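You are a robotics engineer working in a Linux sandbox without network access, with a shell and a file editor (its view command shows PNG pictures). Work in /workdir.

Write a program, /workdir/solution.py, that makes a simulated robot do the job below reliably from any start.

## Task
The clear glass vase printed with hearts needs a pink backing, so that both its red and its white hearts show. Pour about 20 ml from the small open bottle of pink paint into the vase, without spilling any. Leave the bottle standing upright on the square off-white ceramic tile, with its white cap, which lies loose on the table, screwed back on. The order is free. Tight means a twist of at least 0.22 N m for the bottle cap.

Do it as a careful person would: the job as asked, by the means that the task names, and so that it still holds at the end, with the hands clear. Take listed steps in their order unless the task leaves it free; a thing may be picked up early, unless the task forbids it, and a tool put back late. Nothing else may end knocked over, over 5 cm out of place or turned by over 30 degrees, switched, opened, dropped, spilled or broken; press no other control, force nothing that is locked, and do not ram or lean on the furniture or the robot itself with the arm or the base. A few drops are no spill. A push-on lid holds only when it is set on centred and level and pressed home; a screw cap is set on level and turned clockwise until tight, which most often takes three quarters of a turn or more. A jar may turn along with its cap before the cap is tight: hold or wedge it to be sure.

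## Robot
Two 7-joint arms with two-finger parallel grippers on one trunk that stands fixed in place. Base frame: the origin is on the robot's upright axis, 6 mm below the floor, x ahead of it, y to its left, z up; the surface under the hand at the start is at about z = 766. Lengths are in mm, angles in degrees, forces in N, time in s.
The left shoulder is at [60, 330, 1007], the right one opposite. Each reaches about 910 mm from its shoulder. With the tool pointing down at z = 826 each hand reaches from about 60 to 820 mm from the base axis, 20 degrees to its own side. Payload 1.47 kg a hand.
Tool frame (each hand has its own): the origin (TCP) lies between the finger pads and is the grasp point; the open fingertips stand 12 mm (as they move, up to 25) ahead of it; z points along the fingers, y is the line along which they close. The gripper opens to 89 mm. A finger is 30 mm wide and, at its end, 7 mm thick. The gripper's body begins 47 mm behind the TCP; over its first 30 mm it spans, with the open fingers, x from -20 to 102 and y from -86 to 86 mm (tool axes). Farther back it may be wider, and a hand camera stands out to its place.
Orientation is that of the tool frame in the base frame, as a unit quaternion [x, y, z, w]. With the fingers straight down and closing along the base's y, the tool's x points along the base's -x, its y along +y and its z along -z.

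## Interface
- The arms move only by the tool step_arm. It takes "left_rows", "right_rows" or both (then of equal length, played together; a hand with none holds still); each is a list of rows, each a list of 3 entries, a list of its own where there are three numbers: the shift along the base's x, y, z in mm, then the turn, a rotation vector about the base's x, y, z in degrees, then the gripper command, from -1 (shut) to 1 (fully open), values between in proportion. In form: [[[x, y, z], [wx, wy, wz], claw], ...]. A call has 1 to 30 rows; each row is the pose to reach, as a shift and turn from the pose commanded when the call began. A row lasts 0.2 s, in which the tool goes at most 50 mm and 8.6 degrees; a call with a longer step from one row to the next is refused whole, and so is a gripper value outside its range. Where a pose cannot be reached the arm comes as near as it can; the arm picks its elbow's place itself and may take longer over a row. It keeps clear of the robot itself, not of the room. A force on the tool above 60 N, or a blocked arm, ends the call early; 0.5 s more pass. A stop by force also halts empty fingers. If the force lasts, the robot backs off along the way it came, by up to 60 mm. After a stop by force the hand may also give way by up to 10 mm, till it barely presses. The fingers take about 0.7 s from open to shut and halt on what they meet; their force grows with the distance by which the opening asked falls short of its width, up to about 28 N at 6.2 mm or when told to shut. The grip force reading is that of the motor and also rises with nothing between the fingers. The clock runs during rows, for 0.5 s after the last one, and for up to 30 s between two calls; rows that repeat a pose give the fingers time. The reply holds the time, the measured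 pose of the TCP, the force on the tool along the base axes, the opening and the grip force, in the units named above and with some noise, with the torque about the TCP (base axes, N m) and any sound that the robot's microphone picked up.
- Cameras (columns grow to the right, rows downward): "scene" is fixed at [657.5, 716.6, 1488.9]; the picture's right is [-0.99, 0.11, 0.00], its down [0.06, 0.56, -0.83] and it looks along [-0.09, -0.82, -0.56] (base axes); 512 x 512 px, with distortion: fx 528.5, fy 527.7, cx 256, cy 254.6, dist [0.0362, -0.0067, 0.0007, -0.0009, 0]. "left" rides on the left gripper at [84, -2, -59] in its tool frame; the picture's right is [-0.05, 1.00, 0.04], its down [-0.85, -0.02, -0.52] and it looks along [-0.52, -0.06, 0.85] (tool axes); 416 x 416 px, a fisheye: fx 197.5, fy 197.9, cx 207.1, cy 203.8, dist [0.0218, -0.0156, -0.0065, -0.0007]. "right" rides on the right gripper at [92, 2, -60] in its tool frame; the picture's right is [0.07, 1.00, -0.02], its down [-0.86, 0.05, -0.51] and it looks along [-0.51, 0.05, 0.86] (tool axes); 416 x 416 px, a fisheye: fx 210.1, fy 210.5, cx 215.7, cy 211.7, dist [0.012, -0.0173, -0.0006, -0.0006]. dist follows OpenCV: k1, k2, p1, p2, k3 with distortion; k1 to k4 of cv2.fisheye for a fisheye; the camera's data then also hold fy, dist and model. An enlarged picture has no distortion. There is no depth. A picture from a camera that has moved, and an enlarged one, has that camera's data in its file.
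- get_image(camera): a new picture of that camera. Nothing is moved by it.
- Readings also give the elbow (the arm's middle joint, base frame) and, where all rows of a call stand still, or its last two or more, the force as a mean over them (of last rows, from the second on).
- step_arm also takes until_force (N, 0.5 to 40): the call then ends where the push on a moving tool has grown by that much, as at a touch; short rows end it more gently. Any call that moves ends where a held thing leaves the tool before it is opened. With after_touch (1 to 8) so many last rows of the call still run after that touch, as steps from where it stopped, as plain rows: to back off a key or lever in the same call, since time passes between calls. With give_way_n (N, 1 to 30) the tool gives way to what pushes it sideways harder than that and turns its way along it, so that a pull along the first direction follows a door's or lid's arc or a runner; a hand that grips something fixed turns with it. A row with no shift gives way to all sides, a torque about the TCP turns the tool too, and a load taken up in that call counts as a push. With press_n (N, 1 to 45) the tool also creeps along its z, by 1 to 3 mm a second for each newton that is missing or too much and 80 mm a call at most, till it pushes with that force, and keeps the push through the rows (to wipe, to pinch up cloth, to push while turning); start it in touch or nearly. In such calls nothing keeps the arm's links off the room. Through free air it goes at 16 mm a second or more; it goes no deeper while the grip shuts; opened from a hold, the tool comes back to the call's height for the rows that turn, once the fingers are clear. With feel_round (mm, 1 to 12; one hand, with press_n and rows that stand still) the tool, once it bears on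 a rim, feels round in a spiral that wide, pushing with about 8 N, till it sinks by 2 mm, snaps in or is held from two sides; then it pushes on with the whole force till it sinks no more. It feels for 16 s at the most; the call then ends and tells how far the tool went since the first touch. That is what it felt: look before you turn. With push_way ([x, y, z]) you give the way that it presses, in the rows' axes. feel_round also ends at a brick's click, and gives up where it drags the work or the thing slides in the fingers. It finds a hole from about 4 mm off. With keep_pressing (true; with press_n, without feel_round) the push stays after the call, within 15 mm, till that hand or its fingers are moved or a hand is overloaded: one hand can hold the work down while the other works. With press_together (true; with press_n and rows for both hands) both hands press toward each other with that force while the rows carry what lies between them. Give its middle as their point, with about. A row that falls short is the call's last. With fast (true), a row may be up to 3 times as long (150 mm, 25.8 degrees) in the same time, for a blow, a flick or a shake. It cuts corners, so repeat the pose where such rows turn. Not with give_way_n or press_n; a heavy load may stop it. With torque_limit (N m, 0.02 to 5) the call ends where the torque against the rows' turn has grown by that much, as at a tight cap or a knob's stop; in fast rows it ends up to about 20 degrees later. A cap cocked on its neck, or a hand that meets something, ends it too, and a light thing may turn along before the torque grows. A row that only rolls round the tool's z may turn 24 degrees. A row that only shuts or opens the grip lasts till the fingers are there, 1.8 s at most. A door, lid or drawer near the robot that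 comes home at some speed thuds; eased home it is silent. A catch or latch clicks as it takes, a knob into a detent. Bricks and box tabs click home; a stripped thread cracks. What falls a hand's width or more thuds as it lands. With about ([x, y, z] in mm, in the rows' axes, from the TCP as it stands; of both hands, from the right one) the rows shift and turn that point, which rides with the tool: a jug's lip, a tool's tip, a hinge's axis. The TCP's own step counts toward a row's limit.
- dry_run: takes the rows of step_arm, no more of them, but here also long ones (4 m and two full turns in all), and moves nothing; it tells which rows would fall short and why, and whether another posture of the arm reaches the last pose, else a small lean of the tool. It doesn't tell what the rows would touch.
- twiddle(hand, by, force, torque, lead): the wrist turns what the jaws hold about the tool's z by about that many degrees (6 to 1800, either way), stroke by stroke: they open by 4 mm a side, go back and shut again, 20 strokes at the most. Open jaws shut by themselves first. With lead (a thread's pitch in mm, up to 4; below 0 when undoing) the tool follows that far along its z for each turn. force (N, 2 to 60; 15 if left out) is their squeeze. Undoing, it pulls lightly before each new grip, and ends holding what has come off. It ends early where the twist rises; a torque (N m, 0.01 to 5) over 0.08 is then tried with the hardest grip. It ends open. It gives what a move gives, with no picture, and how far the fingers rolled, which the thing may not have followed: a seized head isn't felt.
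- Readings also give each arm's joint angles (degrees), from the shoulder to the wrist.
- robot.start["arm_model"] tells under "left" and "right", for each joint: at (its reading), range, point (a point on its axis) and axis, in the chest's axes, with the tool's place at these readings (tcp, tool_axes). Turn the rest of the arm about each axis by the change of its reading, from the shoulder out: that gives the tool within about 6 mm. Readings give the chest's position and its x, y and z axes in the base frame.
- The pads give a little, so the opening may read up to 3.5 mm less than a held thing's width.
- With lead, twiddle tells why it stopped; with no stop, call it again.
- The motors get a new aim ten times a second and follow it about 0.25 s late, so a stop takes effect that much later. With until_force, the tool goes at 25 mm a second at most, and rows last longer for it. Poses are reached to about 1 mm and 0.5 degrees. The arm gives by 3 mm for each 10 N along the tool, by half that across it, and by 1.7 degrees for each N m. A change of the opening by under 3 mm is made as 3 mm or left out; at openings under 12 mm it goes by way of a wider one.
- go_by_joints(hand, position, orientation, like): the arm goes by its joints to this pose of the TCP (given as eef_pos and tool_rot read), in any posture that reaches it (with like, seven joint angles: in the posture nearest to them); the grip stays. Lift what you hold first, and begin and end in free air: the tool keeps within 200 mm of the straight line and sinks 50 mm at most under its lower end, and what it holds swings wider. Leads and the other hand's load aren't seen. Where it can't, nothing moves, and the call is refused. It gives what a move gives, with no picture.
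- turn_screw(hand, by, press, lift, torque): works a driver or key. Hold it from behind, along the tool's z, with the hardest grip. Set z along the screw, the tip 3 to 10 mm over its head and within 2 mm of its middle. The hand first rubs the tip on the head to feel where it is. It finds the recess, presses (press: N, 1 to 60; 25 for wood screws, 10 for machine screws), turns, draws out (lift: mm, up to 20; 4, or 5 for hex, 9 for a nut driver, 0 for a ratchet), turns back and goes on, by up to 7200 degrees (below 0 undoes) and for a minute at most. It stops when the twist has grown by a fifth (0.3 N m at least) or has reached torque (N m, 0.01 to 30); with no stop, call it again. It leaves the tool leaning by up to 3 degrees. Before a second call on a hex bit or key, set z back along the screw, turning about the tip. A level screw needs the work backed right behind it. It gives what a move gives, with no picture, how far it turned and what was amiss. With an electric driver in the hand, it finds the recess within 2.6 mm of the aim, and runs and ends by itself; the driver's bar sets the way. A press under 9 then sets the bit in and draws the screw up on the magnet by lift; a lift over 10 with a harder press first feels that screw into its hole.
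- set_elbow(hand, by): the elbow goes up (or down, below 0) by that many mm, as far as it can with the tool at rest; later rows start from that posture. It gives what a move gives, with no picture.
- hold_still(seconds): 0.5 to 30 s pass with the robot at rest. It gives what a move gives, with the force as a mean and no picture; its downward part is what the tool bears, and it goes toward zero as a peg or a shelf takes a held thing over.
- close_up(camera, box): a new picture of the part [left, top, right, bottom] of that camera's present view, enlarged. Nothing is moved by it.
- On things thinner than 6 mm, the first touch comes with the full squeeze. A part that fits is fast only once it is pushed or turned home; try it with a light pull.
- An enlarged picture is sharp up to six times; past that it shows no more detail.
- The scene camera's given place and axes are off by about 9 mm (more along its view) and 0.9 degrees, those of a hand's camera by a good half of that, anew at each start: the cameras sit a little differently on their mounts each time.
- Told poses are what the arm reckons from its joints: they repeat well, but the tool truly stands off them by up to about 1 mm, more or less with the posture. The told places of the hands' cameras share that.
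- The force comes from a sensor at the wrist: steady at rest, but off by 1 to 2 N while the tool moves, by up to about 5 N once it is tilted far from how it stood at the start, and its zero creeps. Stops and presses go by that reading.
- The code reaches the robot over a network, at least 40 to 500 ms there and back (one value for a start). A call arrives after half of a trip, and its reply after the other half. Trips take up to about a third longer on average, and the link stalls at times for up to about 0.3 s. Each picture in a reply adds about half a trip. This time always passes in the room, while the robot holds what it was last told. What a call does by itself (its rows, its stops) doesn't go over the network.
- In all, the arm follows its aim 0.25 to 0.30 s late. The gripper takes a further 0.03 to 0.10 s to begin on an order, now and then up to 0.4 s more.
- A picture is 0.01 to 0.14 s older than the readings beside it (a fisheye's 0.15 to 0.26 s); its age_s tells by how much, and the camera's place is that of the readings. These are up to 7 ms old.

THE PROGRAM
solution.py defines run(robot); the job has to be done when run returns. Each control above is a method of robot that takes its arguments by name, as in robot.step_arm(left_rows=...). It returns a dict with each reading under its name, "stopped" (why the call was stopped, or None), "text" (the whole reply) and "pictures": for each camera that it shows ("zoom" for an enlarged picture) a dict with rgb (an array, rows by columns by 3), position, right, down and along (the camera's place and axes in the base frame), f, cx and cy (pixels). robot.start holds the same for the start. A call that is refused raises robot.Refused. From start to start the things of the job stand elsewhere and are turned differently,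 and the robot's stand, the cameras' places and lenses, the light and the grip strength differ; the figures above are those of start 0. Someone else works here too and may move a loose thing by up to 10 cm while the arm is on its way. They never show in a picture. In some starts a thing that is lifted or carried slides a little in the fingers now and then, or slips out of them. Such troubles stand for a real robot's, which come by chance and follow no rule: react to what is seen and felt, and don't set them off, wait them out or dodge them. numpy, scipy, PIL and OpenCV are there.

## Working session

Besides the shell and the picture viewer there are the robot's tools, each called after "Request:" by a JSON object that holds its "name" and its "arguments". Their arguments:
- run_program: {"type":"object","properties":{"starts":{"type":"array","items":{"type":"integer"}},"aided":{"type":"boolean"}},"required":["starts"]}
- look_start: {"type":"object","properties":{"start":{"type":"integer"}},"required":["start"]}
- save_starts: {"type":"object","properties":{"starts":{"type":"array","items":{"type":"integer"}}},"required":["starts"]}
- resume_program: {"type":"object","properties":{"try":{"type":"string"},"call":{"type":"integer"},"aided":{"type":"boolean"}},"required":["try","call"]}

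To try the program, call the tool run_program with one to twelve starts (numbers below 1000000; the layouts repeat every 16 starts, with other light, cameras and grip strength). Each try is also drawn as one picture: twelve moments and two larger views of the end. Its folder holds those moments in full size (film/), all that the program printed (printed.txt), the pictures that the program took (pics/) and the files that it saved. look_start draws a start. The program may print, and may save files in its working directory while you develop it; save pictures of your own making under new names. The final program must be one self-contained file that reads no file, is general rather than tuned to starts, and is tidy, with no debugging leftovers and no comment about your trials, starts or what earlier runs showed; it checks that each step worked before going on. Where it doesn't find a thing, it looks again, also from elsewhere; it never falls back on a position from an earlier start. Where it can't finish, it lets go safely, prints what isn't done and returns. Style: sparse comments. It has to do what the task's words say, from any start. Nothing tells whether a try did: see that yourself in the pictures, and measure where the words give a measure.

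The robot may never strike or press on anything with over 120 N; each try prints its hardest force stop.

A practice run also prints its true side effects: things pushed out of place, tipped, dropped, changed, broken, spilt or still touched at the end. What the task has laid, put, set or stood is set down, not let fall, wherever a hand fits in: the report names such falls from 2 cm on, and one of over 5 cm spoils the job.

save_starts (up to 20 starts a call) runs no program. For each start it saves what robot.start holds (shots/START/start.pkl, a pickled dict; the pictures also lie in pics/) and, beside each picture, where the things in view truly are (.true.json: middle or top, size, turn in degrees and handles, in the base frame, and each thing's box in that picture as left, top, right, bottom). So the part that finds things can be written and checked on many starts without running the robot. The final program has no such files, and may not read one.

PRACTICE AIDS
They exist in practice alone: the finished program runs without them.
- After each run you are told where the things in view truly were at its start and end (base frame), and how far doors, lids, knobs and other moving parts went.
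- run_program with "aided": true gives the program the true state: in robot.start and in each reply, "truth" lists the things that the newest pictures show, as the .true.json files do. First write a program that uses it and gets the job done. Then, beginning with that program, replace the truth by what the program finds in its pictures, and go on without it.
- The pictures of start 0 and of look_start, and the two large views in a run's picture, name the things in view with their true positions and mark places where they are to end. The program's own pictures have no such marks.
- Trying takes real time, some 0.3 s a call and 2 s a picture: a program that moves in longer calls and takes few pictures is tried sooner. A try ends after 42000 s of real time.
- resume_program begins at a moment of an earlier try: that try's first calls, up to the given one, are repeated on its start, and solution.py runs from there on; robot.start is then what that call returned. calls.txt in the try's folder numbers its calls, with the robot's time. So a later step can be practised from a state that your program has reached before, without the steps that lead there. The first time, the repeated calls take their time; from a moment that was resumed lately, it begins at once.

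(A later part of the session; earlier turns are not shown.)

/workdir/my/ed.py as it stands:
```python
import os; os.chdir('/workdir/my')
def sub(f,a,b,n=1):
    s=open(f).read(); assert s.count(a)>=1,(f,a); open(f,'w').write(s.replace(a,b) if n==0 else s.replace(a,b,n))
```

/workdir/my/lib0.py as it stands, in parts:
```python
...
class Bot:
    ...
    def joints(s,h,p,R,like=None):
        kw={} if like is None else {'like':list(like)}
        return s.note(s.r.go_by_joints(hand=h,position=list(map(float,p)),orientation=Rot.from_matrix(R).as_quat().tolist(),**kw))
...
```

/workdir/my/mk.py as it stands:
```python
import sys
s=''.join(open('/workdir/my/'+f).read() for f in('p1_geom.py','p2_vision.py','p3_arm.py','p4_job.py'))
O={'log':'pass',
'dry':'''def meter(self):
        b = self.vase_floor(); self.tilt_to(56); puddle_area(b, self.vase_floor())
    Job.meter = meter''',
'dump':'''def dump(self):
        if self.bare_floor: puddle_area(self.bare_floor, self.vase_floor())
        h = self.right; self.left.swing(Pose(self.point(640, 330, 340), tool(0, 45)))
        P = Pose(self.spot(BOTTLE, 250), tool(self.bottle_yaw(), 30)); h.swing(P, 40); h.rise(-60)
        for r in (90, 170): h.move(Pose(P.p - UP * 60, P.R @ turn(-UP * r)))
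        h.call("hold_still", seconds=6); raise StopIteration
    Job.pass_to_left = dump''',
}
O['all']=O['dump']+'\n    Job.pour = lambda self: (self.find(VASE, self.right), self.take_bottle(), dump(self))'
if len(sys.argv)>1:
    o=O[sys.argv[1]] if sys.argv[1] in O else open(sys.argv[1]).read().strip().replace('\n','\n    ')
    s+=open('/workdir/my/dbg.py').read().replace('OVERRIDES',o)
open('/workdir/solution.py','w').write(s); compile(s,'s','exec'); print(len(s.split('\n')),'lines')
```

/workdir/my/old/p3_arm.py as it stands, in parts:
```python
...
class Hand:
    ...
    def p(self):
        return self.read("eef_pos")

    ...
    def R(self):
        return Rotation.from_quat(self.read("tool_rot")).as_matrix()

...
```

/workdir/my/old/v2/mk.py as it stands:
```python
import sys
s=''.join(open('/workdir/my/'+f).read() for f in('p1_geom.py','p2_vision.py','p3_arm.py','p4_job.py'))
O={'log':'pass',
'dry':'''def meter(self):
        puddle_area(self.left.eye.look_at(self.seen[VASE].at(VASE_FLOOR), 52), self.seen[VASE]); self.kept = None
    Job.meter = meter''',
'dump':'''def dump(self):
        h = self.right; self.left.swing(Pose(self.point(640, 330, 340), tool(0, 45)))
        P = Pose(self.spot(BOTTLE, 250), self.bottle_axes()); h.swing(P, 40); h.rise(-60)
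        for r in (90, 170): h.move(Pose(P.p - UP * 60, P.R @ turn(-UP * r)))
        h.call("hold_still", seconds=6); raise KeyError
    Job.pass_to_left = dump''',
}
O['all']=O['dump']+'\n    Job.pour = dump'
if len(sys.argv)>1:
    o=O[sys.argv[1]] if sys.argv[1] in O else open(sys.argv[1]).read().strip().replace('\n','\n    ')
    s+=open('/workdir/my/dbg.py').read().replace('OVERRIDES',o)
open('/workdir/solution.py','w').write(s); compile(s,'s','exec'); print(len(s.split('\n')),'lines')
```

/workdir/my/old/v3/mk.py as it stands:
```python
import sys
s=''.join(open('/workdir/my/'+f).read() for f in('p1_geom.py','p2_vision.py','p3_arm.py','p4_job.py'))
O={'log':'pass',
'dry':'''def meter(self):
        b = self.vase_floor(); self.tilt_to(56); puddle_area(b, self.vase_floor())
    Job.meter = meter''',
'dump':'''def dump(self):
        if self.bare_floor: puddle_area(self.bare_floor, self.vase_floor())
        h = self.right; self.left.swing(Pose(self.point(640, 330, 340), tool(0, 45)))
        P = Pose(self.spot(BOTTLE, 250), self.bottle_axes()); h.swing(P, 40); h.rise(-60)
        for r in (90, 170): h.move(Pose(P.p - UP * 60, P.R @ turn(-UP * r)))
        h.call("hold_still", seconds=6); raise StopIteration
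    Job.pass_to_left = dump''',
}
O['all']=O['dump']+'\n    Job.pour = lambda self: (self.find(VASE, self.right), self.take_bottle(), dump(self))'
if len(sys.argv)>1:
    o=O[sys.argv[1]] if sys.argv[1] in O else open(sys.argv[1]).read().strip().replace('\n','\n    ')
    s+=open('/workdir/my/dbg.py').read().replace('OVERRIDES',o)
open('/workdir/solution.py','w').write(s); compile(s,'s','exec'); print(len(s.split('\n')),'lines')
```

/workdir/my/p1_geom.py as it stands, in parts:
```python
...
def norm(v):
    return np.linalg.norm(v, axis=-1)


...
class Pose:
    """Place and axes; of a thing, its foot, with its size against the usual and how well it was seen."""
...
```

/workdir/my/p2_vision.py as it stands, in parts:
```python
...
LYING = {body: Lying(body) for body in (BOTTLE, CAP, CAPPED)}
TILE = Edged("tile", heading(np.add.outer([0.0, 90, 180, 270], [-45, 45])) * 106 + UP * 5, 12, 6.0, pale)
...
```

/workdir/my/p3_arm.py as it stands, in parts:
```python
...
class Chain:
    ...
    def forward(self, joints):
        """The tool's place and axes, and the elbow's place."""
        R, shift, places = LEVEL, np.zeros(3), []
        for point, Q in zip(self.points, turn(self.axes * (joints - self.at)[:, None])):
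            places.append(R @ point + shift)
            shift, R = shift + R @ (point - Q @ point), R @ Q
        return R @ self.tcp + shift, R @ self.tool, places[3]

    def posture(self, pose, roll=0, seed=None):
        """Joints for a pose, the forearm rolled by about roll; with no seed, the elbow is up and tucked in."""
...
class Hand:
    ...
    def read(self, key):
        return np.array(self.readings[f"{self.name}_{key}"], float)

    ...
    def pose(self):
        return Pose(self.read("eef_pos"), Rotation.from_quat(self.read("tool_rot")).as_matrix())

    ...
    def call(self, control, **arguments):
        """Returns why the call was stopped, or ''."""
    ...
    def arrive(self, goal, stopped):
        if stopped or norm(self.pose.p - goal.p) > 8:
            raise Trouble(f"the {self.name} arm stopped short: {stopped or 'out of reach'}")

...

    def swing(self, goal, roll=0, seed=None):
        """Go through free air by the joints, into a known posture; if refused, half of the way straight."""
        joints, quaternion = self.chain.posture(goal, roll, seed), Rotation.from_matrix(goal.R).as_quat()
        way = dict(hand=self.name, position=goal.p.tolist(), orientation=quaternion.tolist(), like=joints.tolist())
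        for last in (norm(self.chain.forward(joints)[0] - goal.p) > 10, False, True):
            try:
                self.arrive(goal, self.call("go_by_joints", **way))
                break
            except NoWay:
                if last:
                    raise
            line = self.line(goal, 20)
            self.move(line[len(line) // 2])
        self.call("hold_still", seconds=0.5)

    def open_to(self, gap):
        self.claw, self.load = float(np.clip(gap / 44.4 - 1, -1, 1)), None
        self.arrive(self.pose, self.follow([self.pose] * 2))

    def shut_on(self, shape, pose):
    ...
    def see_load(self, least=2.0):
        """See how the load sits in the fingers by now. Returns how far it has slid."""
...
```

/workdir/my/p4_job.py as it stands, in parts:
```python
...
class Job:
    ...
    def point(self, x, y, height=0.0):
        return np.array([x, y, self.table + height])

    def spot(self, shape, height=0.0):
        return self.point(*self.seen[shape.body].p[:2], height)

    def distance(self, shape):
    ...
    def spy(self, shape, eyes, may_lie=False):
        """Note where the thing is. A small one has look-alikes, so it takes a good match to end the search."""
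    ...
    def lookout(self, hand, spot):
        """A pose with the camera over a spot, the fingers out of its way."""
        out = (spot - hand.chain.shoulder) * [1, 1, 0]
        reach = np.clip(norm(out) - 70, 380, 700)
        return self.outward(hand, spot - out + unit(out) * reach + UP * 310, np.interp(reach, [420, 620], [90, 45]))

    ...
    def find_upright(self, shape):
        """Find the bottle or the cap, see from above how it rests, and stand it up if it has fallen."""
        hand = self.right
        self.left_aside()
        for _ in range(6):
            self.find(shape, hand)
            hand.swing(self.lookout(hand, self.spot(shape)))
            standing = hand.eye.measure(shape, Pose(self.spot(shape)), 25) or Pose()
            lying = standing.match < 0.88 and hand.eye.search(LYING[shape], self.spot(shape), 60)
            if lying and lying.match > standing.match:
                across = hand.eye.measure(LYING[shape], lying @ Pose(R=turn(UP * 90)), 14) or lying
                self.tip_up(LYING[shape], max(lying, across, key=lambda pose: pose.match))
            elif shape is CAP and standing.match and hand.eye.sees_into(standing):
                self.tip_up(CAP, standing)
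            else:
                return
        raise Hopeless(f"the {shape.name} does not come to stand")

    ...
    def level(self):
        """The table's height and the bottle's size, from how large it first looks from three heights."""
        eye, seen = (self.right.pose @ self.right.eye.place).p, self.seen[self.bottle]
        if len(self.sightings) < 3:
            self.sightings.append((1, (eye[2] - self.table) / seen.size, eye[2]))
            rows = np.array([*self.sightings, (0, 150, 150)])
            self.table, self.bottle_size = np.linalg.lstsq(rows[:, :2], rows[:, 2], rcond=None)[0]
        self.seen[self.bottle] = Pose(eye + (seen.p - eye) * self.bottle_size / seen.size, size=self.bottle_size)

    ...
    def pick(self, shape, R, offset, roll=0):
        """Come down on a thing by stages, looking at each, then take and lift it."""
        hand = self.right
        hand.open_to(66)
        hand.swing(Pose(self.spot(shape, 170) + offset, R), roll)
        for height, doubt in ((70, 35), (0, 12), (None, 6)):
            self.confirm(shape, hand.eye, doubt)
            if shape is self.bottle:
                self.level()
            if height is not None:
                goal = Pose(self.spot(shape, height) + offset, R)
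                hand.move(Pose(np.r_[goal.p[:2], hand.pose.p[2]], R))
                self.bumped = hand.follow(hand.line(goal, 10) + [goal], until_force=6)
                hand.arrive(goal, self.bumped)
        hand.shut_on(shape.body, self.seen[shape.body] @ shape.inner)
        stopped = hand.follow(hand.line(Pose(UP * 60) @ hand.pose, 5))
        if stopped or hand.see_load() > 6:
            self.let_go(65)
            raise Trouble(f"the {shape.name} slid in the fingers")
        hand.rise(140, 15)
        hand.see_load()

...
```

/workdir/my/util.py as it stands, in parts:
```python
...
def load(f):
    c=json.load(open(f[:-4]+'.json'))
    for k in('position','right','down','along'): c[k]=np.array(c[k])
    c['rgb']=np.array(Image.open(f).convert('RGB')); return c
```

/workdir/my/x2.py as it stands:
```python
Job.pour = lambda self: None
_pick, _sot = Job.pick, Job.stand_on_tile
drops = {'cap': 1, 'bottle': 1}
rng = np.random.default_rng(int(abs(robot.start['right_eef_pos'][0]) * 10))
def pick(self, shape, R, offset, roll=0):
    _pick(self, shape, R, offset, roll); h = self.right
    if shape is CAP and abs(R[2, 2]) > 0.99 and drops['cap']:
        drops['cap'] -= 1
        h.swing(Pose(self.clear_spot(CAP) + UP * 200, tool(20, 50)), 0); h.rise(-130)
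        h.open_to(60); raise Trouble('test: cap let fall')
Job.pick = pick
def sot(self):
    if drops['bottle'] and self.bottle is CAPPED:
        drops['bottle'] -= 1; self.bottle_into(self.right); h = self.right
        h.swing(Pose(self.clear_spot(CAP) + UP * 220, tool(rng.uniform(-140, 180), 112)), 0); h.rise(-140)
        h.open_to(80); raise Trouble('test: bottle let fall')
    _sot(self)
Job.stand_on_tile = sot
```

```bash
cd /workdir/my && cat p1_geom.py | sed -n 1,92p; sed -n 1,140p p2_vision.py
```

```text
"""Pour 20 ml of pink paint into the vase, cap the bottle and stand it on the tile."""
from contextlib import suppress
from dataclasses import dataclass, field, replace
from functools import cached_property
from itertools import product

import cv2
import numpy as np
from scipy.optimize import least_squares
from scipy.spatial.transform import Rotation

UP = np.array([0.0, 0.0, 1.0])
LEVEL = np.eye(3)


class Trouble(Exception):
    """A step did not work."""


class NoWay(Trouble):
    """The robot refused a move."""


class Hopeless(Trouble):
    """A step did not work, and trying it again would not help."""


# ---------------------------------------------------------------- geometry

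def norm(v):
    return np.linalg.norm(v, axis=-1)


def unit(v):
    v = np.asarray(v, float)
    return v / (norm(v)[..., None] + 1e-12)


def turn(degrees):
    return Rotation.from_rotvec(np.radians(degrees)).as_matrix()


def turn_of(matrix):
    return np.degrees(Rotation.from_matrix(matrix).as_rotvec())


def heading(degrees):
    a = np.radians(degrees)
    return np.stack([np.cos(a), np.sin(a), np.zeros_like(a)], -1)


def bearing(v):
    return np.degrees(np.arctan2(v[1], v[0]))


def angle(a, b=UP):
    return np.degrees(np.arccos(np.clip(a @ b, -1, 1)))


def swivel(a, b=UP):
    """The least turn that takes direction a to b."""
    return turn(unit(np.cross(a, b)) * angle(a, b))


def tool(yaw, dip):
    """Tool axes: fingers toward yaw and dip below level, closing level, camera on top."""
    c, s = np.cos(np.radians(dip)), np.sin(np.radians(dip))
    x, z = s * heading(yaw) + c * UP, c * heading(yaw) - s * UP
    return np.column_stack([x, np.cross(z, x), z])


@dataclass
class Pose:
    """Place and axes; of a thing, its foot, with its size against the usual and how well it was seen."""
    p: np.ndarray = field(default_factory=lambda: np.zeros(3))
    R: np.ndarray = field(default_factory=lambda: LEVEL)
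    size: float = 1.0
    match: float = 0.0

    def __matmul__(self, other):
        return replace(other, p=self.p + self.R @ other.p, R=self.R @ other.R)

    @property
    def inverse(self):
        return Pose(-self.R.T @ self.p, self.R.T)

    @property
    def axis(self):
        return self.R[:, 2]

    def at(self, height):
        return self.p + self.axis * height * self.size


# ---------------------------------------------------------------- shapes

def strokes(lines, spacing):
    """Cut lines into short strokes, each a pair of points."""
    parts = []
    for a, b in np.array(lines, float).reshape(-1, 2, 3):
        points = np.linspace(a, b, int(norm(b - a) / spacing) + 2)
        parts.append(np.stack([points[:-1], points[1:]], 1))
    return np.concatenate(parts)


def pink(red, blue, light):
    return (red > 0.25) & (red < 1.0) & (blue > -0.14)


def pale(red, blue, light):
    return (abs(red - 0.08) < 0.22) & (abs(blue + 0.12) < 0.28) & (light > -1.9)


class Shape:
    """How a thing looks. Its body is its shape when upright, and sits in it at the pose inner."""
    inner, spins = Pose(), np.zeros(1)

    @cached_property
    def body(self):
        return self


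class Edged(Shape):
    """A shape of straight edges."""

    def __init__(self, name, lines, spacing, height=0.0, colour=None):
        self.name, self.height, self.colour = name, height, colour
        self.strokes = strokes(lines, spacing)
        self.extent = norm(self.strokes).max()
        self.spins = np.arange(0, 90, 6.0)

    def outline(self, eye):
        return self.strokes


class Round(Shape):
    """A body of revolution: its profile and the rings that show on it, as (height, radius)."""

    def __init__(self, name, profile, rings, bore=0.0, colour=None):
        self.name, self.rings, self.bore, self.colour = name, rings, bore, colour
        self.h, self.r = np.array([(0, 0), *profile, (profile[-1][0], 0)], float).T
        self.height, self.radius = self.h[-1], self.r.max()
        self.extent = np.hypot(self.height / 2, self.radius)

    def outline(self, eye):
        angles = np.arange(0, 360, 9.0)
        arcs = heading(bearing(eye) + angles[:, None] + [-4.5, 4.5])
        dh, dr = np.diff(self.h), np.diff(self.r)
        across, offset = dh * norm(eye[:2]), dh * self.r[1:] + dr * (eye[2] - self.h[1:])
        facing = np.outer(across, np.cos(np.radians(angles))) > offset[:, None]
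        parts = [arcs * r + UP * h for h, r in self.rings]
        for h, r, below, above in zip(self.h[1:], self.r[1:], facing, facing[1:]):
            if (h, r) not in self.rings:
                parts.append(arcs[below != above] * r + UP * h)
        for i in np.flatnonzero(abs(offset) < across):
            for side in (-1, 1):
                out = heading(bearing(eye) + side * np.degrees(np.arccos(offset[i] / across[i])))
                parts.append(strokes([out * self.r[k] + UP * self.h[k] for k in (i, i + 1)], self.height / 16))
        parts = np.concatenate(parts)
        return parts[self.shows(parts.mean(1), eye)] if self.colour else parts

    def shows(self, points, eye):
        rays = points + unit(eye - points) * np.linspace(0, 2, 25)[:, None, None] * self.extent
        inside = norm(rays[..., :2]) < np.interp(rays[..., 2], self.h[1:-1], self.r[1:-1], 0, 0) - 0.2
        at_top = points + (eye - points) * (self.height - points[:, 2:]) / (eye[2] - points[:, 2:] + 1e-9)
        return ~inside.any(0) | (norm(at_top[:, :2]) < self.bore) & (points[:, 2] > 0.8 * self.height)


class Lying(Shape):
    """A round body on its side, its top along x."""

    def __init__(self, body):
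        self.name, self.colour, self.extent, self.body = "lying " + body.name, body.colour, body.extent, body
        self.height, self.spins = 2 * body.radius, np.arange(0, 360, 12.0)
        self.inner = Pose(np.array([-body.height / 2, 0, body.radius]), turn([0, 90, 0]))

    def outline(self, eye):
        return self.body.outline((self.inner.inverse @ Pose(eye)).p) @ self.inner.R.T + self.inner.p


BODY = [(0, 15.5), (1.5, 16.5), (62.5, 16.5), (70.5, 10.5)]
BOTTLE = Round("paint bottle", BODY + [(82.5, 10.5)], [(82.5, 10.5), (82.5, 9.45), (69.7, 9.45)], 9.45, pink)
CAP = Round("cap", [(0, 13.7), (22.4, 13.7), (23.8, 13.1)], [(23.8, 13.1)], colour=pale)
CAPPED = Round("capped bottle", BODY + [(71, 13.7), (93.4, 13.7), (94.8, 13.1)],
               [(71, 13.7), (94.8, 13.1)], colour=lambda *colour: pink(*colour) | pale(*colour))
VASE = Round("vase", [(0, 40.5), (4, 41.5), (146, 42.3)], [(146, 42.3), (146, 40.6), (11, 41.3)])
LYING = {body: Lying(body) for body in (BOTTLE, CAP, CAPPED)}
TILE = Edged("tile", heading(np.add.outer([0.0, 90, 180, 270], [-45, 45])) * 106 + UP * 5, 12, 6.0, pale)
FINGERS = Edged("fingers", [np.multiply(line, [1, side, 1]) for side in (-1, 1) for line in (
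    [(-11, 44.4, 10.3), (11, 44.4, 10.3)], [(-14.7, 44.4, -26), (-14.7, 44.4, 7)],
    [(9.4, 55.7, 0), (9.4, 55.7, 7)], [(9.4, 56.95, -26), (9.4, 56.95, -5)],
    [(13.3, 47, 11.6), (13.3, 50.5, 11.6)])], 2)


# ---------------------------------------------------------------- pictures

class View:
    def __init__(self, picture, correction, white):
        self.lens, self.rgb, self.white = picture, picture["rgb"], white
        axes = np.column_stack([picture[key] for key in ("right", "down", "along")])
        self.pose = correction @ Pose(np.array(picture["position"], float), axes)

    def project(self, points):
        lens, q = self.lens, (points - self.pose.p) @ self.pose.R
        if lens.get("model") == "fisheye":
            r = np.hypot(q[..., 0], q[..., 1]) + 1e-9
            t = np.arctan2(r, q[..., 2])
            k = t * np.polyval([*lens["dist"][::-1], 1], np.minimum(t, 1.4) ** 2) / r
        else:
            k = 1 / np.maximum(q[..., 2], 1.0)
            if lens.get("model"):
                k = k * np.polyval([*lens["dist"][1::-1], 1], np.minimum(norm(q[..., :2]) * k, 1.2) ** 2)
        return q[..., :2] * k[..., None] * [lens["f"], lens.get("fy", lens["f"])] + [lens["cx"], lens["cy"]]

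    @cached_property
    def tone(self):
        return cv2.GaussianBlur(np.log(self.rgb.astype(np.float32) + 12), (0, 0), 0.8)

    @cached_property
    def edges(self):
        """Each pixel's edge as a vector at twice its angle, of length 1 where it is distinct."""
        gx, gy = cv2.Scharr(self.tone, -1, 1, 0) / 32, cv2.Scharr(self.tone, -1, 0, 1) / 32
        xx, xy, yy = (gx * gx).sum(-1), (gx * gy).sum(-1), (gy * gy).sum(-1)
        grain = 8 * float(np.quantile(xx + yy, 0.25)) + 3e-5
        return np.dstack([yy - xx, -2 * xy]) / (cv2.dilate(xx + yy, None) + grain)[..., None]

    @property
    def colour(self):
        """Logarithms of red to green, blue to green and brightness, against the work top's white."""
        colour = self.tone[..., [0, 2, 1]] - self.tone[..., [1]] * np.float32([1, 1, 0])
        return np.moveaxis(colour - self.white, -1, 0)
```

```bash
cd /workdir/my && sed -n 140,296p p2_vision.py; python - <<'E'
import json,glob,numpy as np
for s in range(36):
    f=glob.glob(f'/workdir/shots/{s}/pics/*scene*.true.json')[0]; T=json.load(open(f))
    T=T if isinstance(T,list) else T.get('things',T)
    D={t['name']:t for t in T if not (t['name'] in ('bottle cap','paint bottle') and t['centre'][0]>940)}
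    try:
        t=np.array(D['ceramic tile']['centre'][:2]); print(s,[int(np.linalg.norm(np.array(D[n]['centre'][:2])-t)) for n in('paint bottle','bottle cap')],end='; ')
    except KeyError as e: print(s,e,end='; ')
E
```

```text
    def balance(self):
        colour = self.colour[:, self.rgb.max(-1) < 250]
        self.white = self.white + np.median(colour[:, colour[2] >= np.quantile(colour[2], 0.7)], 1)

    def mask(self, shape):
        return np.float32(shape.colour(*self.colour) if shape.colour else np.ones(self.rgb.shape[:2]))

    def outline(self, shape, pose):
        return self.project(shape.outline((pose.inverse @ self.pose).p) @ pose.R.T * pose.size + pose.p)[None]


def sample(image, pixels):
    return cv2.remap(image, np.clip(pixels, -9, 9999).astype(np.float32), None, cv2.INTER_LINEAR)


def blurred(image, sigma):
    return cv2.GaussianBlur(image, (0, 0), sigma)


def agreement(edges, pixels, enough):
    """How well the picture's edges run along the strokes, up to 1, for each of many outlines."""
    dx, dy = np.moveaxis(pixels[:, :, 1] - pixels[:, :, 0], -1, 0)
    length = np.hypot(dx, dy) + 1e-6
    seen = sample(edges, (pixels[:, :, 0] + pixels[:, :, 1]) / 2)
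    along = (seen[..., 0] * (dx * dx - dy * dy) + seen[..., 1] * 2 * dx * dy) / length ** 2
    return np.average(np.clip(along / enough, -1, 1), 1, length)


def coloured(mask, pixels):
    """1 for each outline whose inside has the colour, down to 0.2 for one without it."""
    rim = pixels[:, :, 0]
    middle = (rim.min(1, keepdims=True) + rim.max(1, keepdims=True)) / 2
    inside = middle + (rim - middle) * np.resize([0.85, 0.65, 0.4], (rim.shape[1], 1))
    return np.clip(sample(mask, inside).mean(1) * 2.5, 0.2, 1)


def sweep(shape, view, middle, reach):
    """Likely poses on the table round the middle, the best first."""
    step = 7 if shape is TILE else 4
    edges, mask = blurred(view.edges, step / 3.3), view.mask(shape)
    block = (np.mgrid[:16, :16, :1].reshape(3, -1).T - [8, 8, 0]) * step
    n = int(np.ceil(reach / 8 / step))
    found = []
    for index in np.ndindex(n, n):
        centre = middle + np.r_[np.array(index) - (n - 1) / 2, 0] * 16 * step
        for R in turn(np.outer(shape.spins, UP)):
            outline = shape.outline(R.T @ (view.pose.p - centre)) @ R.T
            pixels = view.project(outline[::len(outline) // 70 + 1] + (centre + block)[:, None, None])
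            match = agreement(edges, pixels, 0.25) * coloured(mask, pixels)
            found.append(Pose(centre + block[match.argmax()], R, match=match.max()))
    found = sorted((pose for pose in found if pose.match > 0.35), key=lambda pose: -pose.match)[:60]
    return [a for i, a in enumerate(found) if all(norm(a.p - b.p) > shape.extent / 2 for b in found[:i])]


def fit(shape, views, guess, shift, tilt=0.0, spin=0.0, grow=0.0, attempts=3):
    """The pose whose outline follows the edges best, within these bounds along the guess's own axes."""
    bounds = np.r_[np.ones(3) * shift, np.ones(2) * tilt, spin, grow]

    def placed(tries):
        change = tries * bounds
        R, size = guess.R @ turn(change[:, 3:6]), guess.size * (1 + change[:, 6])
        return guess.p + change[:, :3] @ guess.R.T + (guess.axis - R[:, :, 2]) * 0.8 * shape.height, R, size

    def evolve(seed):
        rng = np.random.default_rng(seed)
        tries = rng.uniform(-1, 1, (3000, 7))
        tries[:600] *= np.linspace(0, 0.5, 600)[:, None]
        pose = guess
        for coarse in 0.82 ** np.arange(26):
            p, R, size = placed(tries)
            match = 0
            for view in views:
                eye = (pose.inverse @ view.pose).p
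                reach = view.lens["f"] * bounds[:3].max() / norm(eye - UP * shape.height / 2)
                blur = np.clip(reach * coarse / (40, 20, 10)[seed % 3], 1.2, 14)
                points = shape.outline(eye).reshape(-1, 3) @ (R * size[:, None, None]).transpose(0, 2, 1)
                pixels = view.project(points + p[:, None]).reshape(len(p), -1, 2, 2)
                match = match + agreement(blurred(view.edges, blur), pixels, 0.5 / blur if coarse > 0.1 else 1)
            order = np.argsort(-match * (1 - 0.01 * (tries ** 2).sum(1)))[:40]
            pose = Pose(p[order[0]], R[order[0]], size[order[0]], match[order[0]])
            a, b, c = tries[rng.choice(order, (3, 260))]
            bred = a + (b - c) * rng.uniform(0, 1, (260, 1)) ** 2 + rng.normal(0, 0.1 * coarse, (260, 7))
            tries = np.vstack([tries[order], np.clip(bred, -1, 1)])
        return pose

    best = max(map(evolve, range(attempts)), key=lambda pose: pose.match)
    best.match = sum(agreement(blurred(view.edges, 1.2), view.outline(shape, best), 0.25)[0] for view in views)
    return best


class Eye:
    """A camera, fixed or riding on a hand."""

    def __init__(self, robot, name, carrier=Pose):
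        self.robot, self.name, self.carrier = robot, name, carrier
        self.mount_error, self.white = Pose(), np.float32(0)
        self.whole = self.place = None

    def view(self, picture):
        return View(picture, self.carrier() @ self.mount_error.inverse @ self.carrier().inverse, self.white)

    def look(self):
        return self.view(self.robot.get_image(camera=self.name)["pictures"][self.name])

    def adapt(self):
        self.whole = self.look()
        self.whole.balance()
        self.white, self.place = self.whole.white, self.carrier().inverse @ self.whole.pose

    def look_at(self, points, radius):
        """A picture just large enough for balls round these points, or None where they are out of view."""
        self.whole.pose = camera = self.carrier() @ self.place
        circle, size = heading(np.arange(0, 360, 30.0)) * radius, len(self.whole.rgb)
        rim = self.whole.project(np.vstack([p + circle @ swivel(unit(p - camera.p)) for p in np.atleast_2d(points)]))
        middle, half = (rim.min(0) + rim.max(0)) / 2, max(np.ptp(rim, axis=0).max() / 2, size / 14)
        if abs(middle - size / 2).max() > size / 2 + half / 2:
            return None
        if half > 0.4 * size:
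            return self.look()
        middle = np.clip(middle, half, size - half)
        box = [int(edge) for edge in (*(middle - half), *(middle + half))]
        return self.view(self.robot.close_up(camera=self.name, box=box)["pictures"]["zoom"])

    def calibrate(self):
        """Find how the camera sits on its hand from where the open fingers appear."""
        self.adapt()
        hand = self.carrier()
        views = [self.look_at(hand.p + hand.R @ [0, y, -5], 33) for y in (-47, 47)]
        fingers = fit(FINGERS, views, fit(FINGERS, views, hand, 22, attempts=6), 4, tilt=2, spin=2)
        if fingers.match > 0.75:
            self.mount_error = hand.inverse @ fingers
            self.place = self.mount_error.inverse @ self.place
        return fingers.match > 0.75

    def measure(self, shape, guess, doubt, least=0.72):
        """The pose of a thing that stands near the guess, or None."""
        view = self.look_at(guess.at(shape.height / 2), shape.extent + 0.7 * doubt + 3)
        if view is None:
            return None
        pose = fit(shape, [view], replace(guess, size=1.0), [doubt, doubt, 0],
                   spin=8 * (len(shape.spins) > 1), grow=0.08)
        pose.match *= coloured(view.mask(shape), view.outline(shape, pose))[0]
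        return pose if pose.match > least else None

    def search(self, shape, middle, reach):
        view = self.look_at(middle + UP * shape.height / 2, reach + shape.extent)
        guesses = sweep(shape, view, middle, reach)[:4] if view else []
        return next(filter(None, (self.measure(shape, guess, 14) for guess in guesses)), None)

    def sees_into(self, cap):
        """Whether the cap that stands there shows its dark inside."""
        view = self.look_at(cap.at(CAP.height), 30)
        cap = fit(CAP, [view], cap, [8, 8, 0])
        rings = np.multiply.outer([9.5, 12.2], heading(np.arange(0, 360, 10))) * cap.size + cap.at(CAP.height)
        inside, rim = sample(view.colour[2], view.project(rings))
        return np.median(rim - inside) > 0.3
0 'bottle cap'; 1 [182, 179]; 2 [219, 218]; 3 'bottle cap'; 4 [406, 273]; 5 [143, 233]; 6 [132, 139]; 7 'bottle cap'; 8 [255, 233]; 9 [209, 221]; 10 [310, 181]; 11 'bottle cap'; 12 [155, 252]; 13 'bottle cap'; 14 'bottle cap'; 15 'bottle cap'; 16 'bottle cap'; 17 [182, 179]; 18 'bottle cap'; 19 'bottle cap'; 20 [406, 273]; 21 'bottle cap'; 22 'bottle cap'; 23 'bottle cap'; 24 'bottle cap'; 25 [209, 221]; 26 [310, 181]; 27 'bottle cap'; 28 'bottle cap'; 29 [267, 264]; 30 'bottle cap'; 31 'bottle cap'; 32 [375, 301]; 33 [182, 179]; 34 [219, 218]; 35 [214, 245]; 
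```

```bash
cd /workdir/my && mkdir -p old/v5 && cp p?_*.py old/v5/ && python - <<'E'
from ed import sub
s=open('p3_arm.py').read()
a=s[s.index('    def swing('):s.index('    def open_to(')]
b='''    def swing(self, goal, roll=0, seed=None):
        """Go through free air by the joints, into a known posture."""
        self.assume(goal, self.chain.posture(goal, roll, seed))
        self.call("hold_still", seconds=0.5)

    def assume(self, goal, joints, splits=2):
        """Take up these joint angles; where the way is refused, in two halves."""
        way = dict(position=goal.p.tolist(), orientation=Rotation.from_matrix(goal.R).as_quat().tolist())
        try:
            self.arrive(goal, self.call("go_by_joints", hand=self.name, like=joints.tolist(), **way))
        except NoWay:
            if not splits or norm(self.chain.forward(joints)[0] - goal.p) > 10:
                raise
            between = (self.read("joint angles") + joints) / 2
            halfway = Pose((self.pose.p + goal.p) / 2, self.chain.forward(between)[1])
            self.assume(halfway, self.chain.posture(halfway, between[4], list(between)), splits - 1)
            self.assume(goal, joints, splits - 1)

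'''
sub('p3_arm.py',a,b)
sub('p4_job.py','''        return self.point(*self.seen[shape.body].p[:2], height)
''','''        p = self.seen[shape.body].p
        return self.point(*p[:2], height + TILE.height * (shape.body in LYING and self.off_tile(p) < 0))

    def off_tile(self, p):
        tile = self.seen.get(TILE, Pose())
        return abs((p - tile.p) @ tile.R[:, :2]).max() - TILE.extent * tile.size / np.sqrt(2)
''')
sub('p4_job.py','''            hand.swing(self.lookout(hand, self.spot(shape)))
            standing''','''            hand.swing(self.lookout(hand, self.spot(shape)))
            if self.off_tile(self.spot(shape)) < 30:
                self.spy(TILE, [hand.eye])
            standing''')
sub('p4_job.py','''            self.sightings.append((1, (eye[2] - self.table) / seen.size, eye[2]))
''','''            above = eye[2] - seen.p[2]
            self.sightings.append((1, above / seen.size, self.table + above))
''')
sub('p4_job.py','if stopped or hand.see_load() > 6:','if stopped or hand.see_load() > (6 if shape is shape.body else 15):')
E
python mk.py x2.py
```

```text
1184 lines
```

Request:
{"name": "run_program", "arguments": {"starts": [6,7,11], "aided": true}}

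```text
start 6: the program ran to its end; ended at 556 s after 355 calls; force stops 0; side effects: none; picture: runs/027_start6/film.png
truly, at the start (base frame, mm): paint bottle middle [665.0, -43.0, 809.0], turned -142.0 degrees; heart print vase middle [812.0, 54.0, 840.0], turned -101.0 degrees; ceramic tile middle [536.0, -11.0, 770.0], turned 176.0 degrees; bottle cap middle [500.0, -146.0, 779.0], turned -109.0 degrees; string art plaque middle [655.0, -358.0, 930.0], turned 158.0 degrees
truly, at the end (base frame, mm): paint bottle middle [536.0, -8.0, 815.0], turned -160.0 degrees; heart print vase middle [812.0, 54.0, 840.0], turned -101.0 degrees; ceramic tile middle [536.0, -11.0, 770.0], turned 176.0 degrees; bottle cap middle [536.0, -8.0, 857.0], turned 115.0 degrees; teaspoon middle [644.0, 288.0, 774.0], turned 0.0 degrees; white paper sheet middle [665.0, 423.0, 768.0], its own corners [[516.0, 517.0, 768.0], [537.0, 302.0, 768.0], [815.0, 329.0, 768.0], [794.0, 544.0, 768.0]], 100% lying open; gem bowl middle [798.0, 221.0, 807.0], turned -71.0 degrees; white paper strip middle [366.0, 525.0, 768.0], its own corners [[307.0, 664.0, 768.0], [300.0, 389.0, 768.0], [425.0, 386.0, 768.0], [432.0, 661.0, 768.0]], 100% lying open; string art plaque middle [655.0, -358.0, 930.0], turned 158.0 degrees; sponge middle [611.0, 616.0, 784.0]; butterfly box flap middle [691.0, -323.0, 823.0], turned to -0.0 degrees (shut 0.0, open 95.0); paint dish middle [898.0, 334.0, 781.0], turned -94.0 degrees; paint brush middle [715.0, -289.0, 771.0], turned -6.0 degrees; LED tea light middle [900.0, 157.0, 785.0], turned -86.0 degrees; LED tea light middle [920.0, 230.0, 785.0], turned -112.0 degrees; butterfly box lid middle [672.0, -395.0, 853.0], turned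 to -0.0 degrees (shut 0.0, open 115.0)
truly, parts that move: butterfly box flap turns from 0 (shut) to 95 (open) degrees: -0 at the start, -0 to -0 on the way, -0 at the end; butterfly box lid turns from 0 (shut) to 115 (open) degrees: -0 at the start, -0 to -0 on the way, -0 at the end; bead case lid turns from 0 (shut) to 130 (open) degrees: -0 at the start, -0 to -0 on the way, -0 at the end
Trouble: test: cap let fall.
The cap has fallen over.
The cap has fallen over.
The cap has fallen over.
233 342.1 FEEL [-2.9, 1.5, -7.6]
234 387.1 twiddle {'fingers rolled': 455.0} [574.7, -57.5, 1060.4]
Trouble: test: bottle let fall.
The capped bottle has fallen over.
287 469.1 REFUSED go_by_joints right [ 568.9 -134.8  967.2]
Done.
real 711 clock 555.6 calls 354

start 7: the program ran to its end; ended at 482 s after 309 calls; force stops 0; side effects: none; picture: runs/027_start7/film.png
truly, at the start (base frame, mm): paint bottle middle [575.0, -222.0, 796.0], turned 20.0 degrees; heart print vase middle [681.0, -49.0, 827.0], turned 14.0 degrees; ceramic tile middle [512.0, 51.0, 758.0], turned 9.0 degrees; string art plaque middle [605.0, -394.0, 912.0], turned -177.0 degrees
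truly, at the end (base frame, mm): paint bottle middle [510.0, 48.0, 802.0], turned 116.0 degrees; heart print vase middle [681.0, -49.0, 827.0], turned 14.0 degrees; ceramic tile middle [512.0, 51.0, 758.0], turned 9.0 degrees; bottle cap middle [510.0, 48.0, 844.0], turned -145.0 degrees; teaspoon middle [615.0, 268.0, 762.0], turned -7.0 degrees; white paper sheet middle [641.0, 406.0, 755.0], its own corners [[493.0, 502.0, 755.0], [511.0, 287.0, 755.0], [789.0, 310.0, 755.0], [771.0, 526.0, 755.0]], 100% lying open; gem bowl middle [741.0, 171.0, 794.0], turned -122.0 degrees; white paper strip middle [342.0, 512.0, 755.0], its own corners [[285.0, 652.0, 755.0], [274.0, 377.0, 755.0], [399.0, 372.0, 755.0], [410.0, 647.0, 755.0]], 100% lying open; sponge middle [575.0, 640.0, 771.0]; paint dish middle [861.0, 322.0, 768.0], turned -102.0 degrees; large wooden heart middle [859.0, 457.0, 758.0], turned -102.0 degrees; flat back gem middle [767.0, 617.0, 762.0], turned -62.0 degrees; LED tea light middle [880.0, 173.0, 772.0], turned -71.0 degrees; flat back gem middle [753.0, 639.0, 762.0], turned 123.0 degrees; LED tea light middle [917.0, 258.0, 772.0], turned -103.0 degrees; flat back gem middle [796.0, 618.0, 762.0], turned -25.0 degrees
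truly, parts that move: butterfly box flap turns from 0 (shut) to 95 (open) degrees: -0 at the start, -0 to -0 on the way, -0 at the end; butterfly box lid turns from 0 (shut) to 115 (open) degrees: -0 at the start, -0 to -0 on the way, -0 at the end; bead case lid turns from 0 (shut) to 130 (open) degrees: -0 at the start, -0 to -0 on the way, -0 at the end; rose print box flap turns from 0 (shut) to 95 (open) degrees: 0 at the start, 0 to 0 on the way, 0 at the end
Trouble: test: cap let fall.
The cap has fallen over.
The cap has fallen over.
197 323.4 twiddle {'fingers rolled': 445.0} [574.0, -57.9, 1049.8]
Trouble: test: bottle let fall.
The capped bottle has fallen over.
249 403.5 REFUSED go_by_joints right [ 558.  -108.1  954.6]
250 405.9 REFUSED go_by_joints right [ 558.  -108.1  954.6]
Done.
real 613 clock 481.4 calls 307

start 11: the program ran to its end; ended at 645 s after 417 calls; force stops 0; side effects: none; picture: runs/027_start11/film.png
truly, at the start (base frame, mm): paint bottle middle [678.0, -253.0, 807.0], turned 60.0 degrees; heart print vase middle [728.0, 27.0, 838.0], turned 60.0 degrees; ceramic tile middle [695.0, -119.0, 768.0], turned -87.0 degrees
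truly, at the end (base frame, mm): paint bottle middle [695.0, -118.0, 813.0], turned 116.0 degrees; heart print vase middle [728.0, 27.0, 838.0], turned 60.0 degrees; ceramic tile middle [695.0, -119.0, 768.0], turned -87.0 degrees; bottle cap middle [695.0, -118.0, 854.0], turned -86.0 degrees; teaspoon middle [654.0, 238.0, 772.0], turned 24.0 degrees; gem bowl middle [774.0, 159.0, 804.0], turned -122.0 degrees; paint brush middle [707.0, -304.0, 769.0], turned 9.0 degrees; butterfly box flap middle [651.0, -356.0, 821.0], turned to -0.0 degrees (shut 0.0, open 95.0); string art plaque middle [632.0, -403.0, 921.0], turned -179.0 degrees; butterfly box lid middle [661.0, -429.0, 851.0], turned to -0.0 degrees (shut 0.0, open 115.0); round bead case middle [824.0, -457.0, 905.0], turned -90.0 degrees; white paper sheet middle [681.0, 401.0, 765.0], its own corners [[535.0, 501.0, 765.0], [547.0, 285.0, 765.0], [826.0, 300.0, 765.0], [814.0, 516.0, 765.0]], 100% lying open; nozzle cap middle [1002.0, -299.0, 875.0], turned -126.0 degrees; butterfly box middle [661.0, -428.0, 807.0], turned -172.0 degrees; bead case lid middle [824.0, -480.0, 923.0], turned to -0.0 degrees (shut 0.0, open 130.0); LED tea light middle [907.0, 124.0, 783.0], turned -80.0 degrees
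truly, parts that move: butterfly box flap turns from 0 (shut) to 95 (open) degrees: -0 at the start, -0 to -0 on the way, -0 at the end; butterfly box lid turns from 0 (shut) to 115 (open) degrees: -0 at the start, -0 to -0 on the way, -0 at the end; bead case lid turns from 0 (shut) to 130 (open) degrees: -0 at the start, -0 to -0 on the way, -0 at the end; rose print box flap turns from 0 (shut) to 95 (open) degrees: 0 at the start, 0 to 0 on the way, 0 at the end; rose print box lid turns from 0 (shut) to 115 (open) degrees: -0 at the start, -0 to -0 on the way, -0 at the end
Trouble: test: cap let fall.
The cap has fallen over.
112 162.3 REFUSED go_by_joints right [532.2 -57.6 965.9]
The cap has fallen over.
Trouble: the lying cap is not where it was.
The cap has fallen over.
Trouble: the fingers missed the cap.
The cap has fallen over.
223 305.7 SLID right cap [-3.5  0.   4.6] 6.1
267 375.7 FEEL [-1.4, -0.5, -7.4]
268 418.5 twiddle {'fingers rolled': 451.0} [574.3, -59.9, 1060.4]
Trouble: test: bottle let fall.
The capped bottle has fallen over.
356 563.2 REFUSED go_by_joints right [483.7  12.9 965.9]
357 566.2 REFUSED go_by_joints right [483.7  12.9 965.9]
Done.
real 851 clock 644.2 calls 414
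```

```bash
cd /workdir/my && python mk.py dump
```

```text
1173 lines
```

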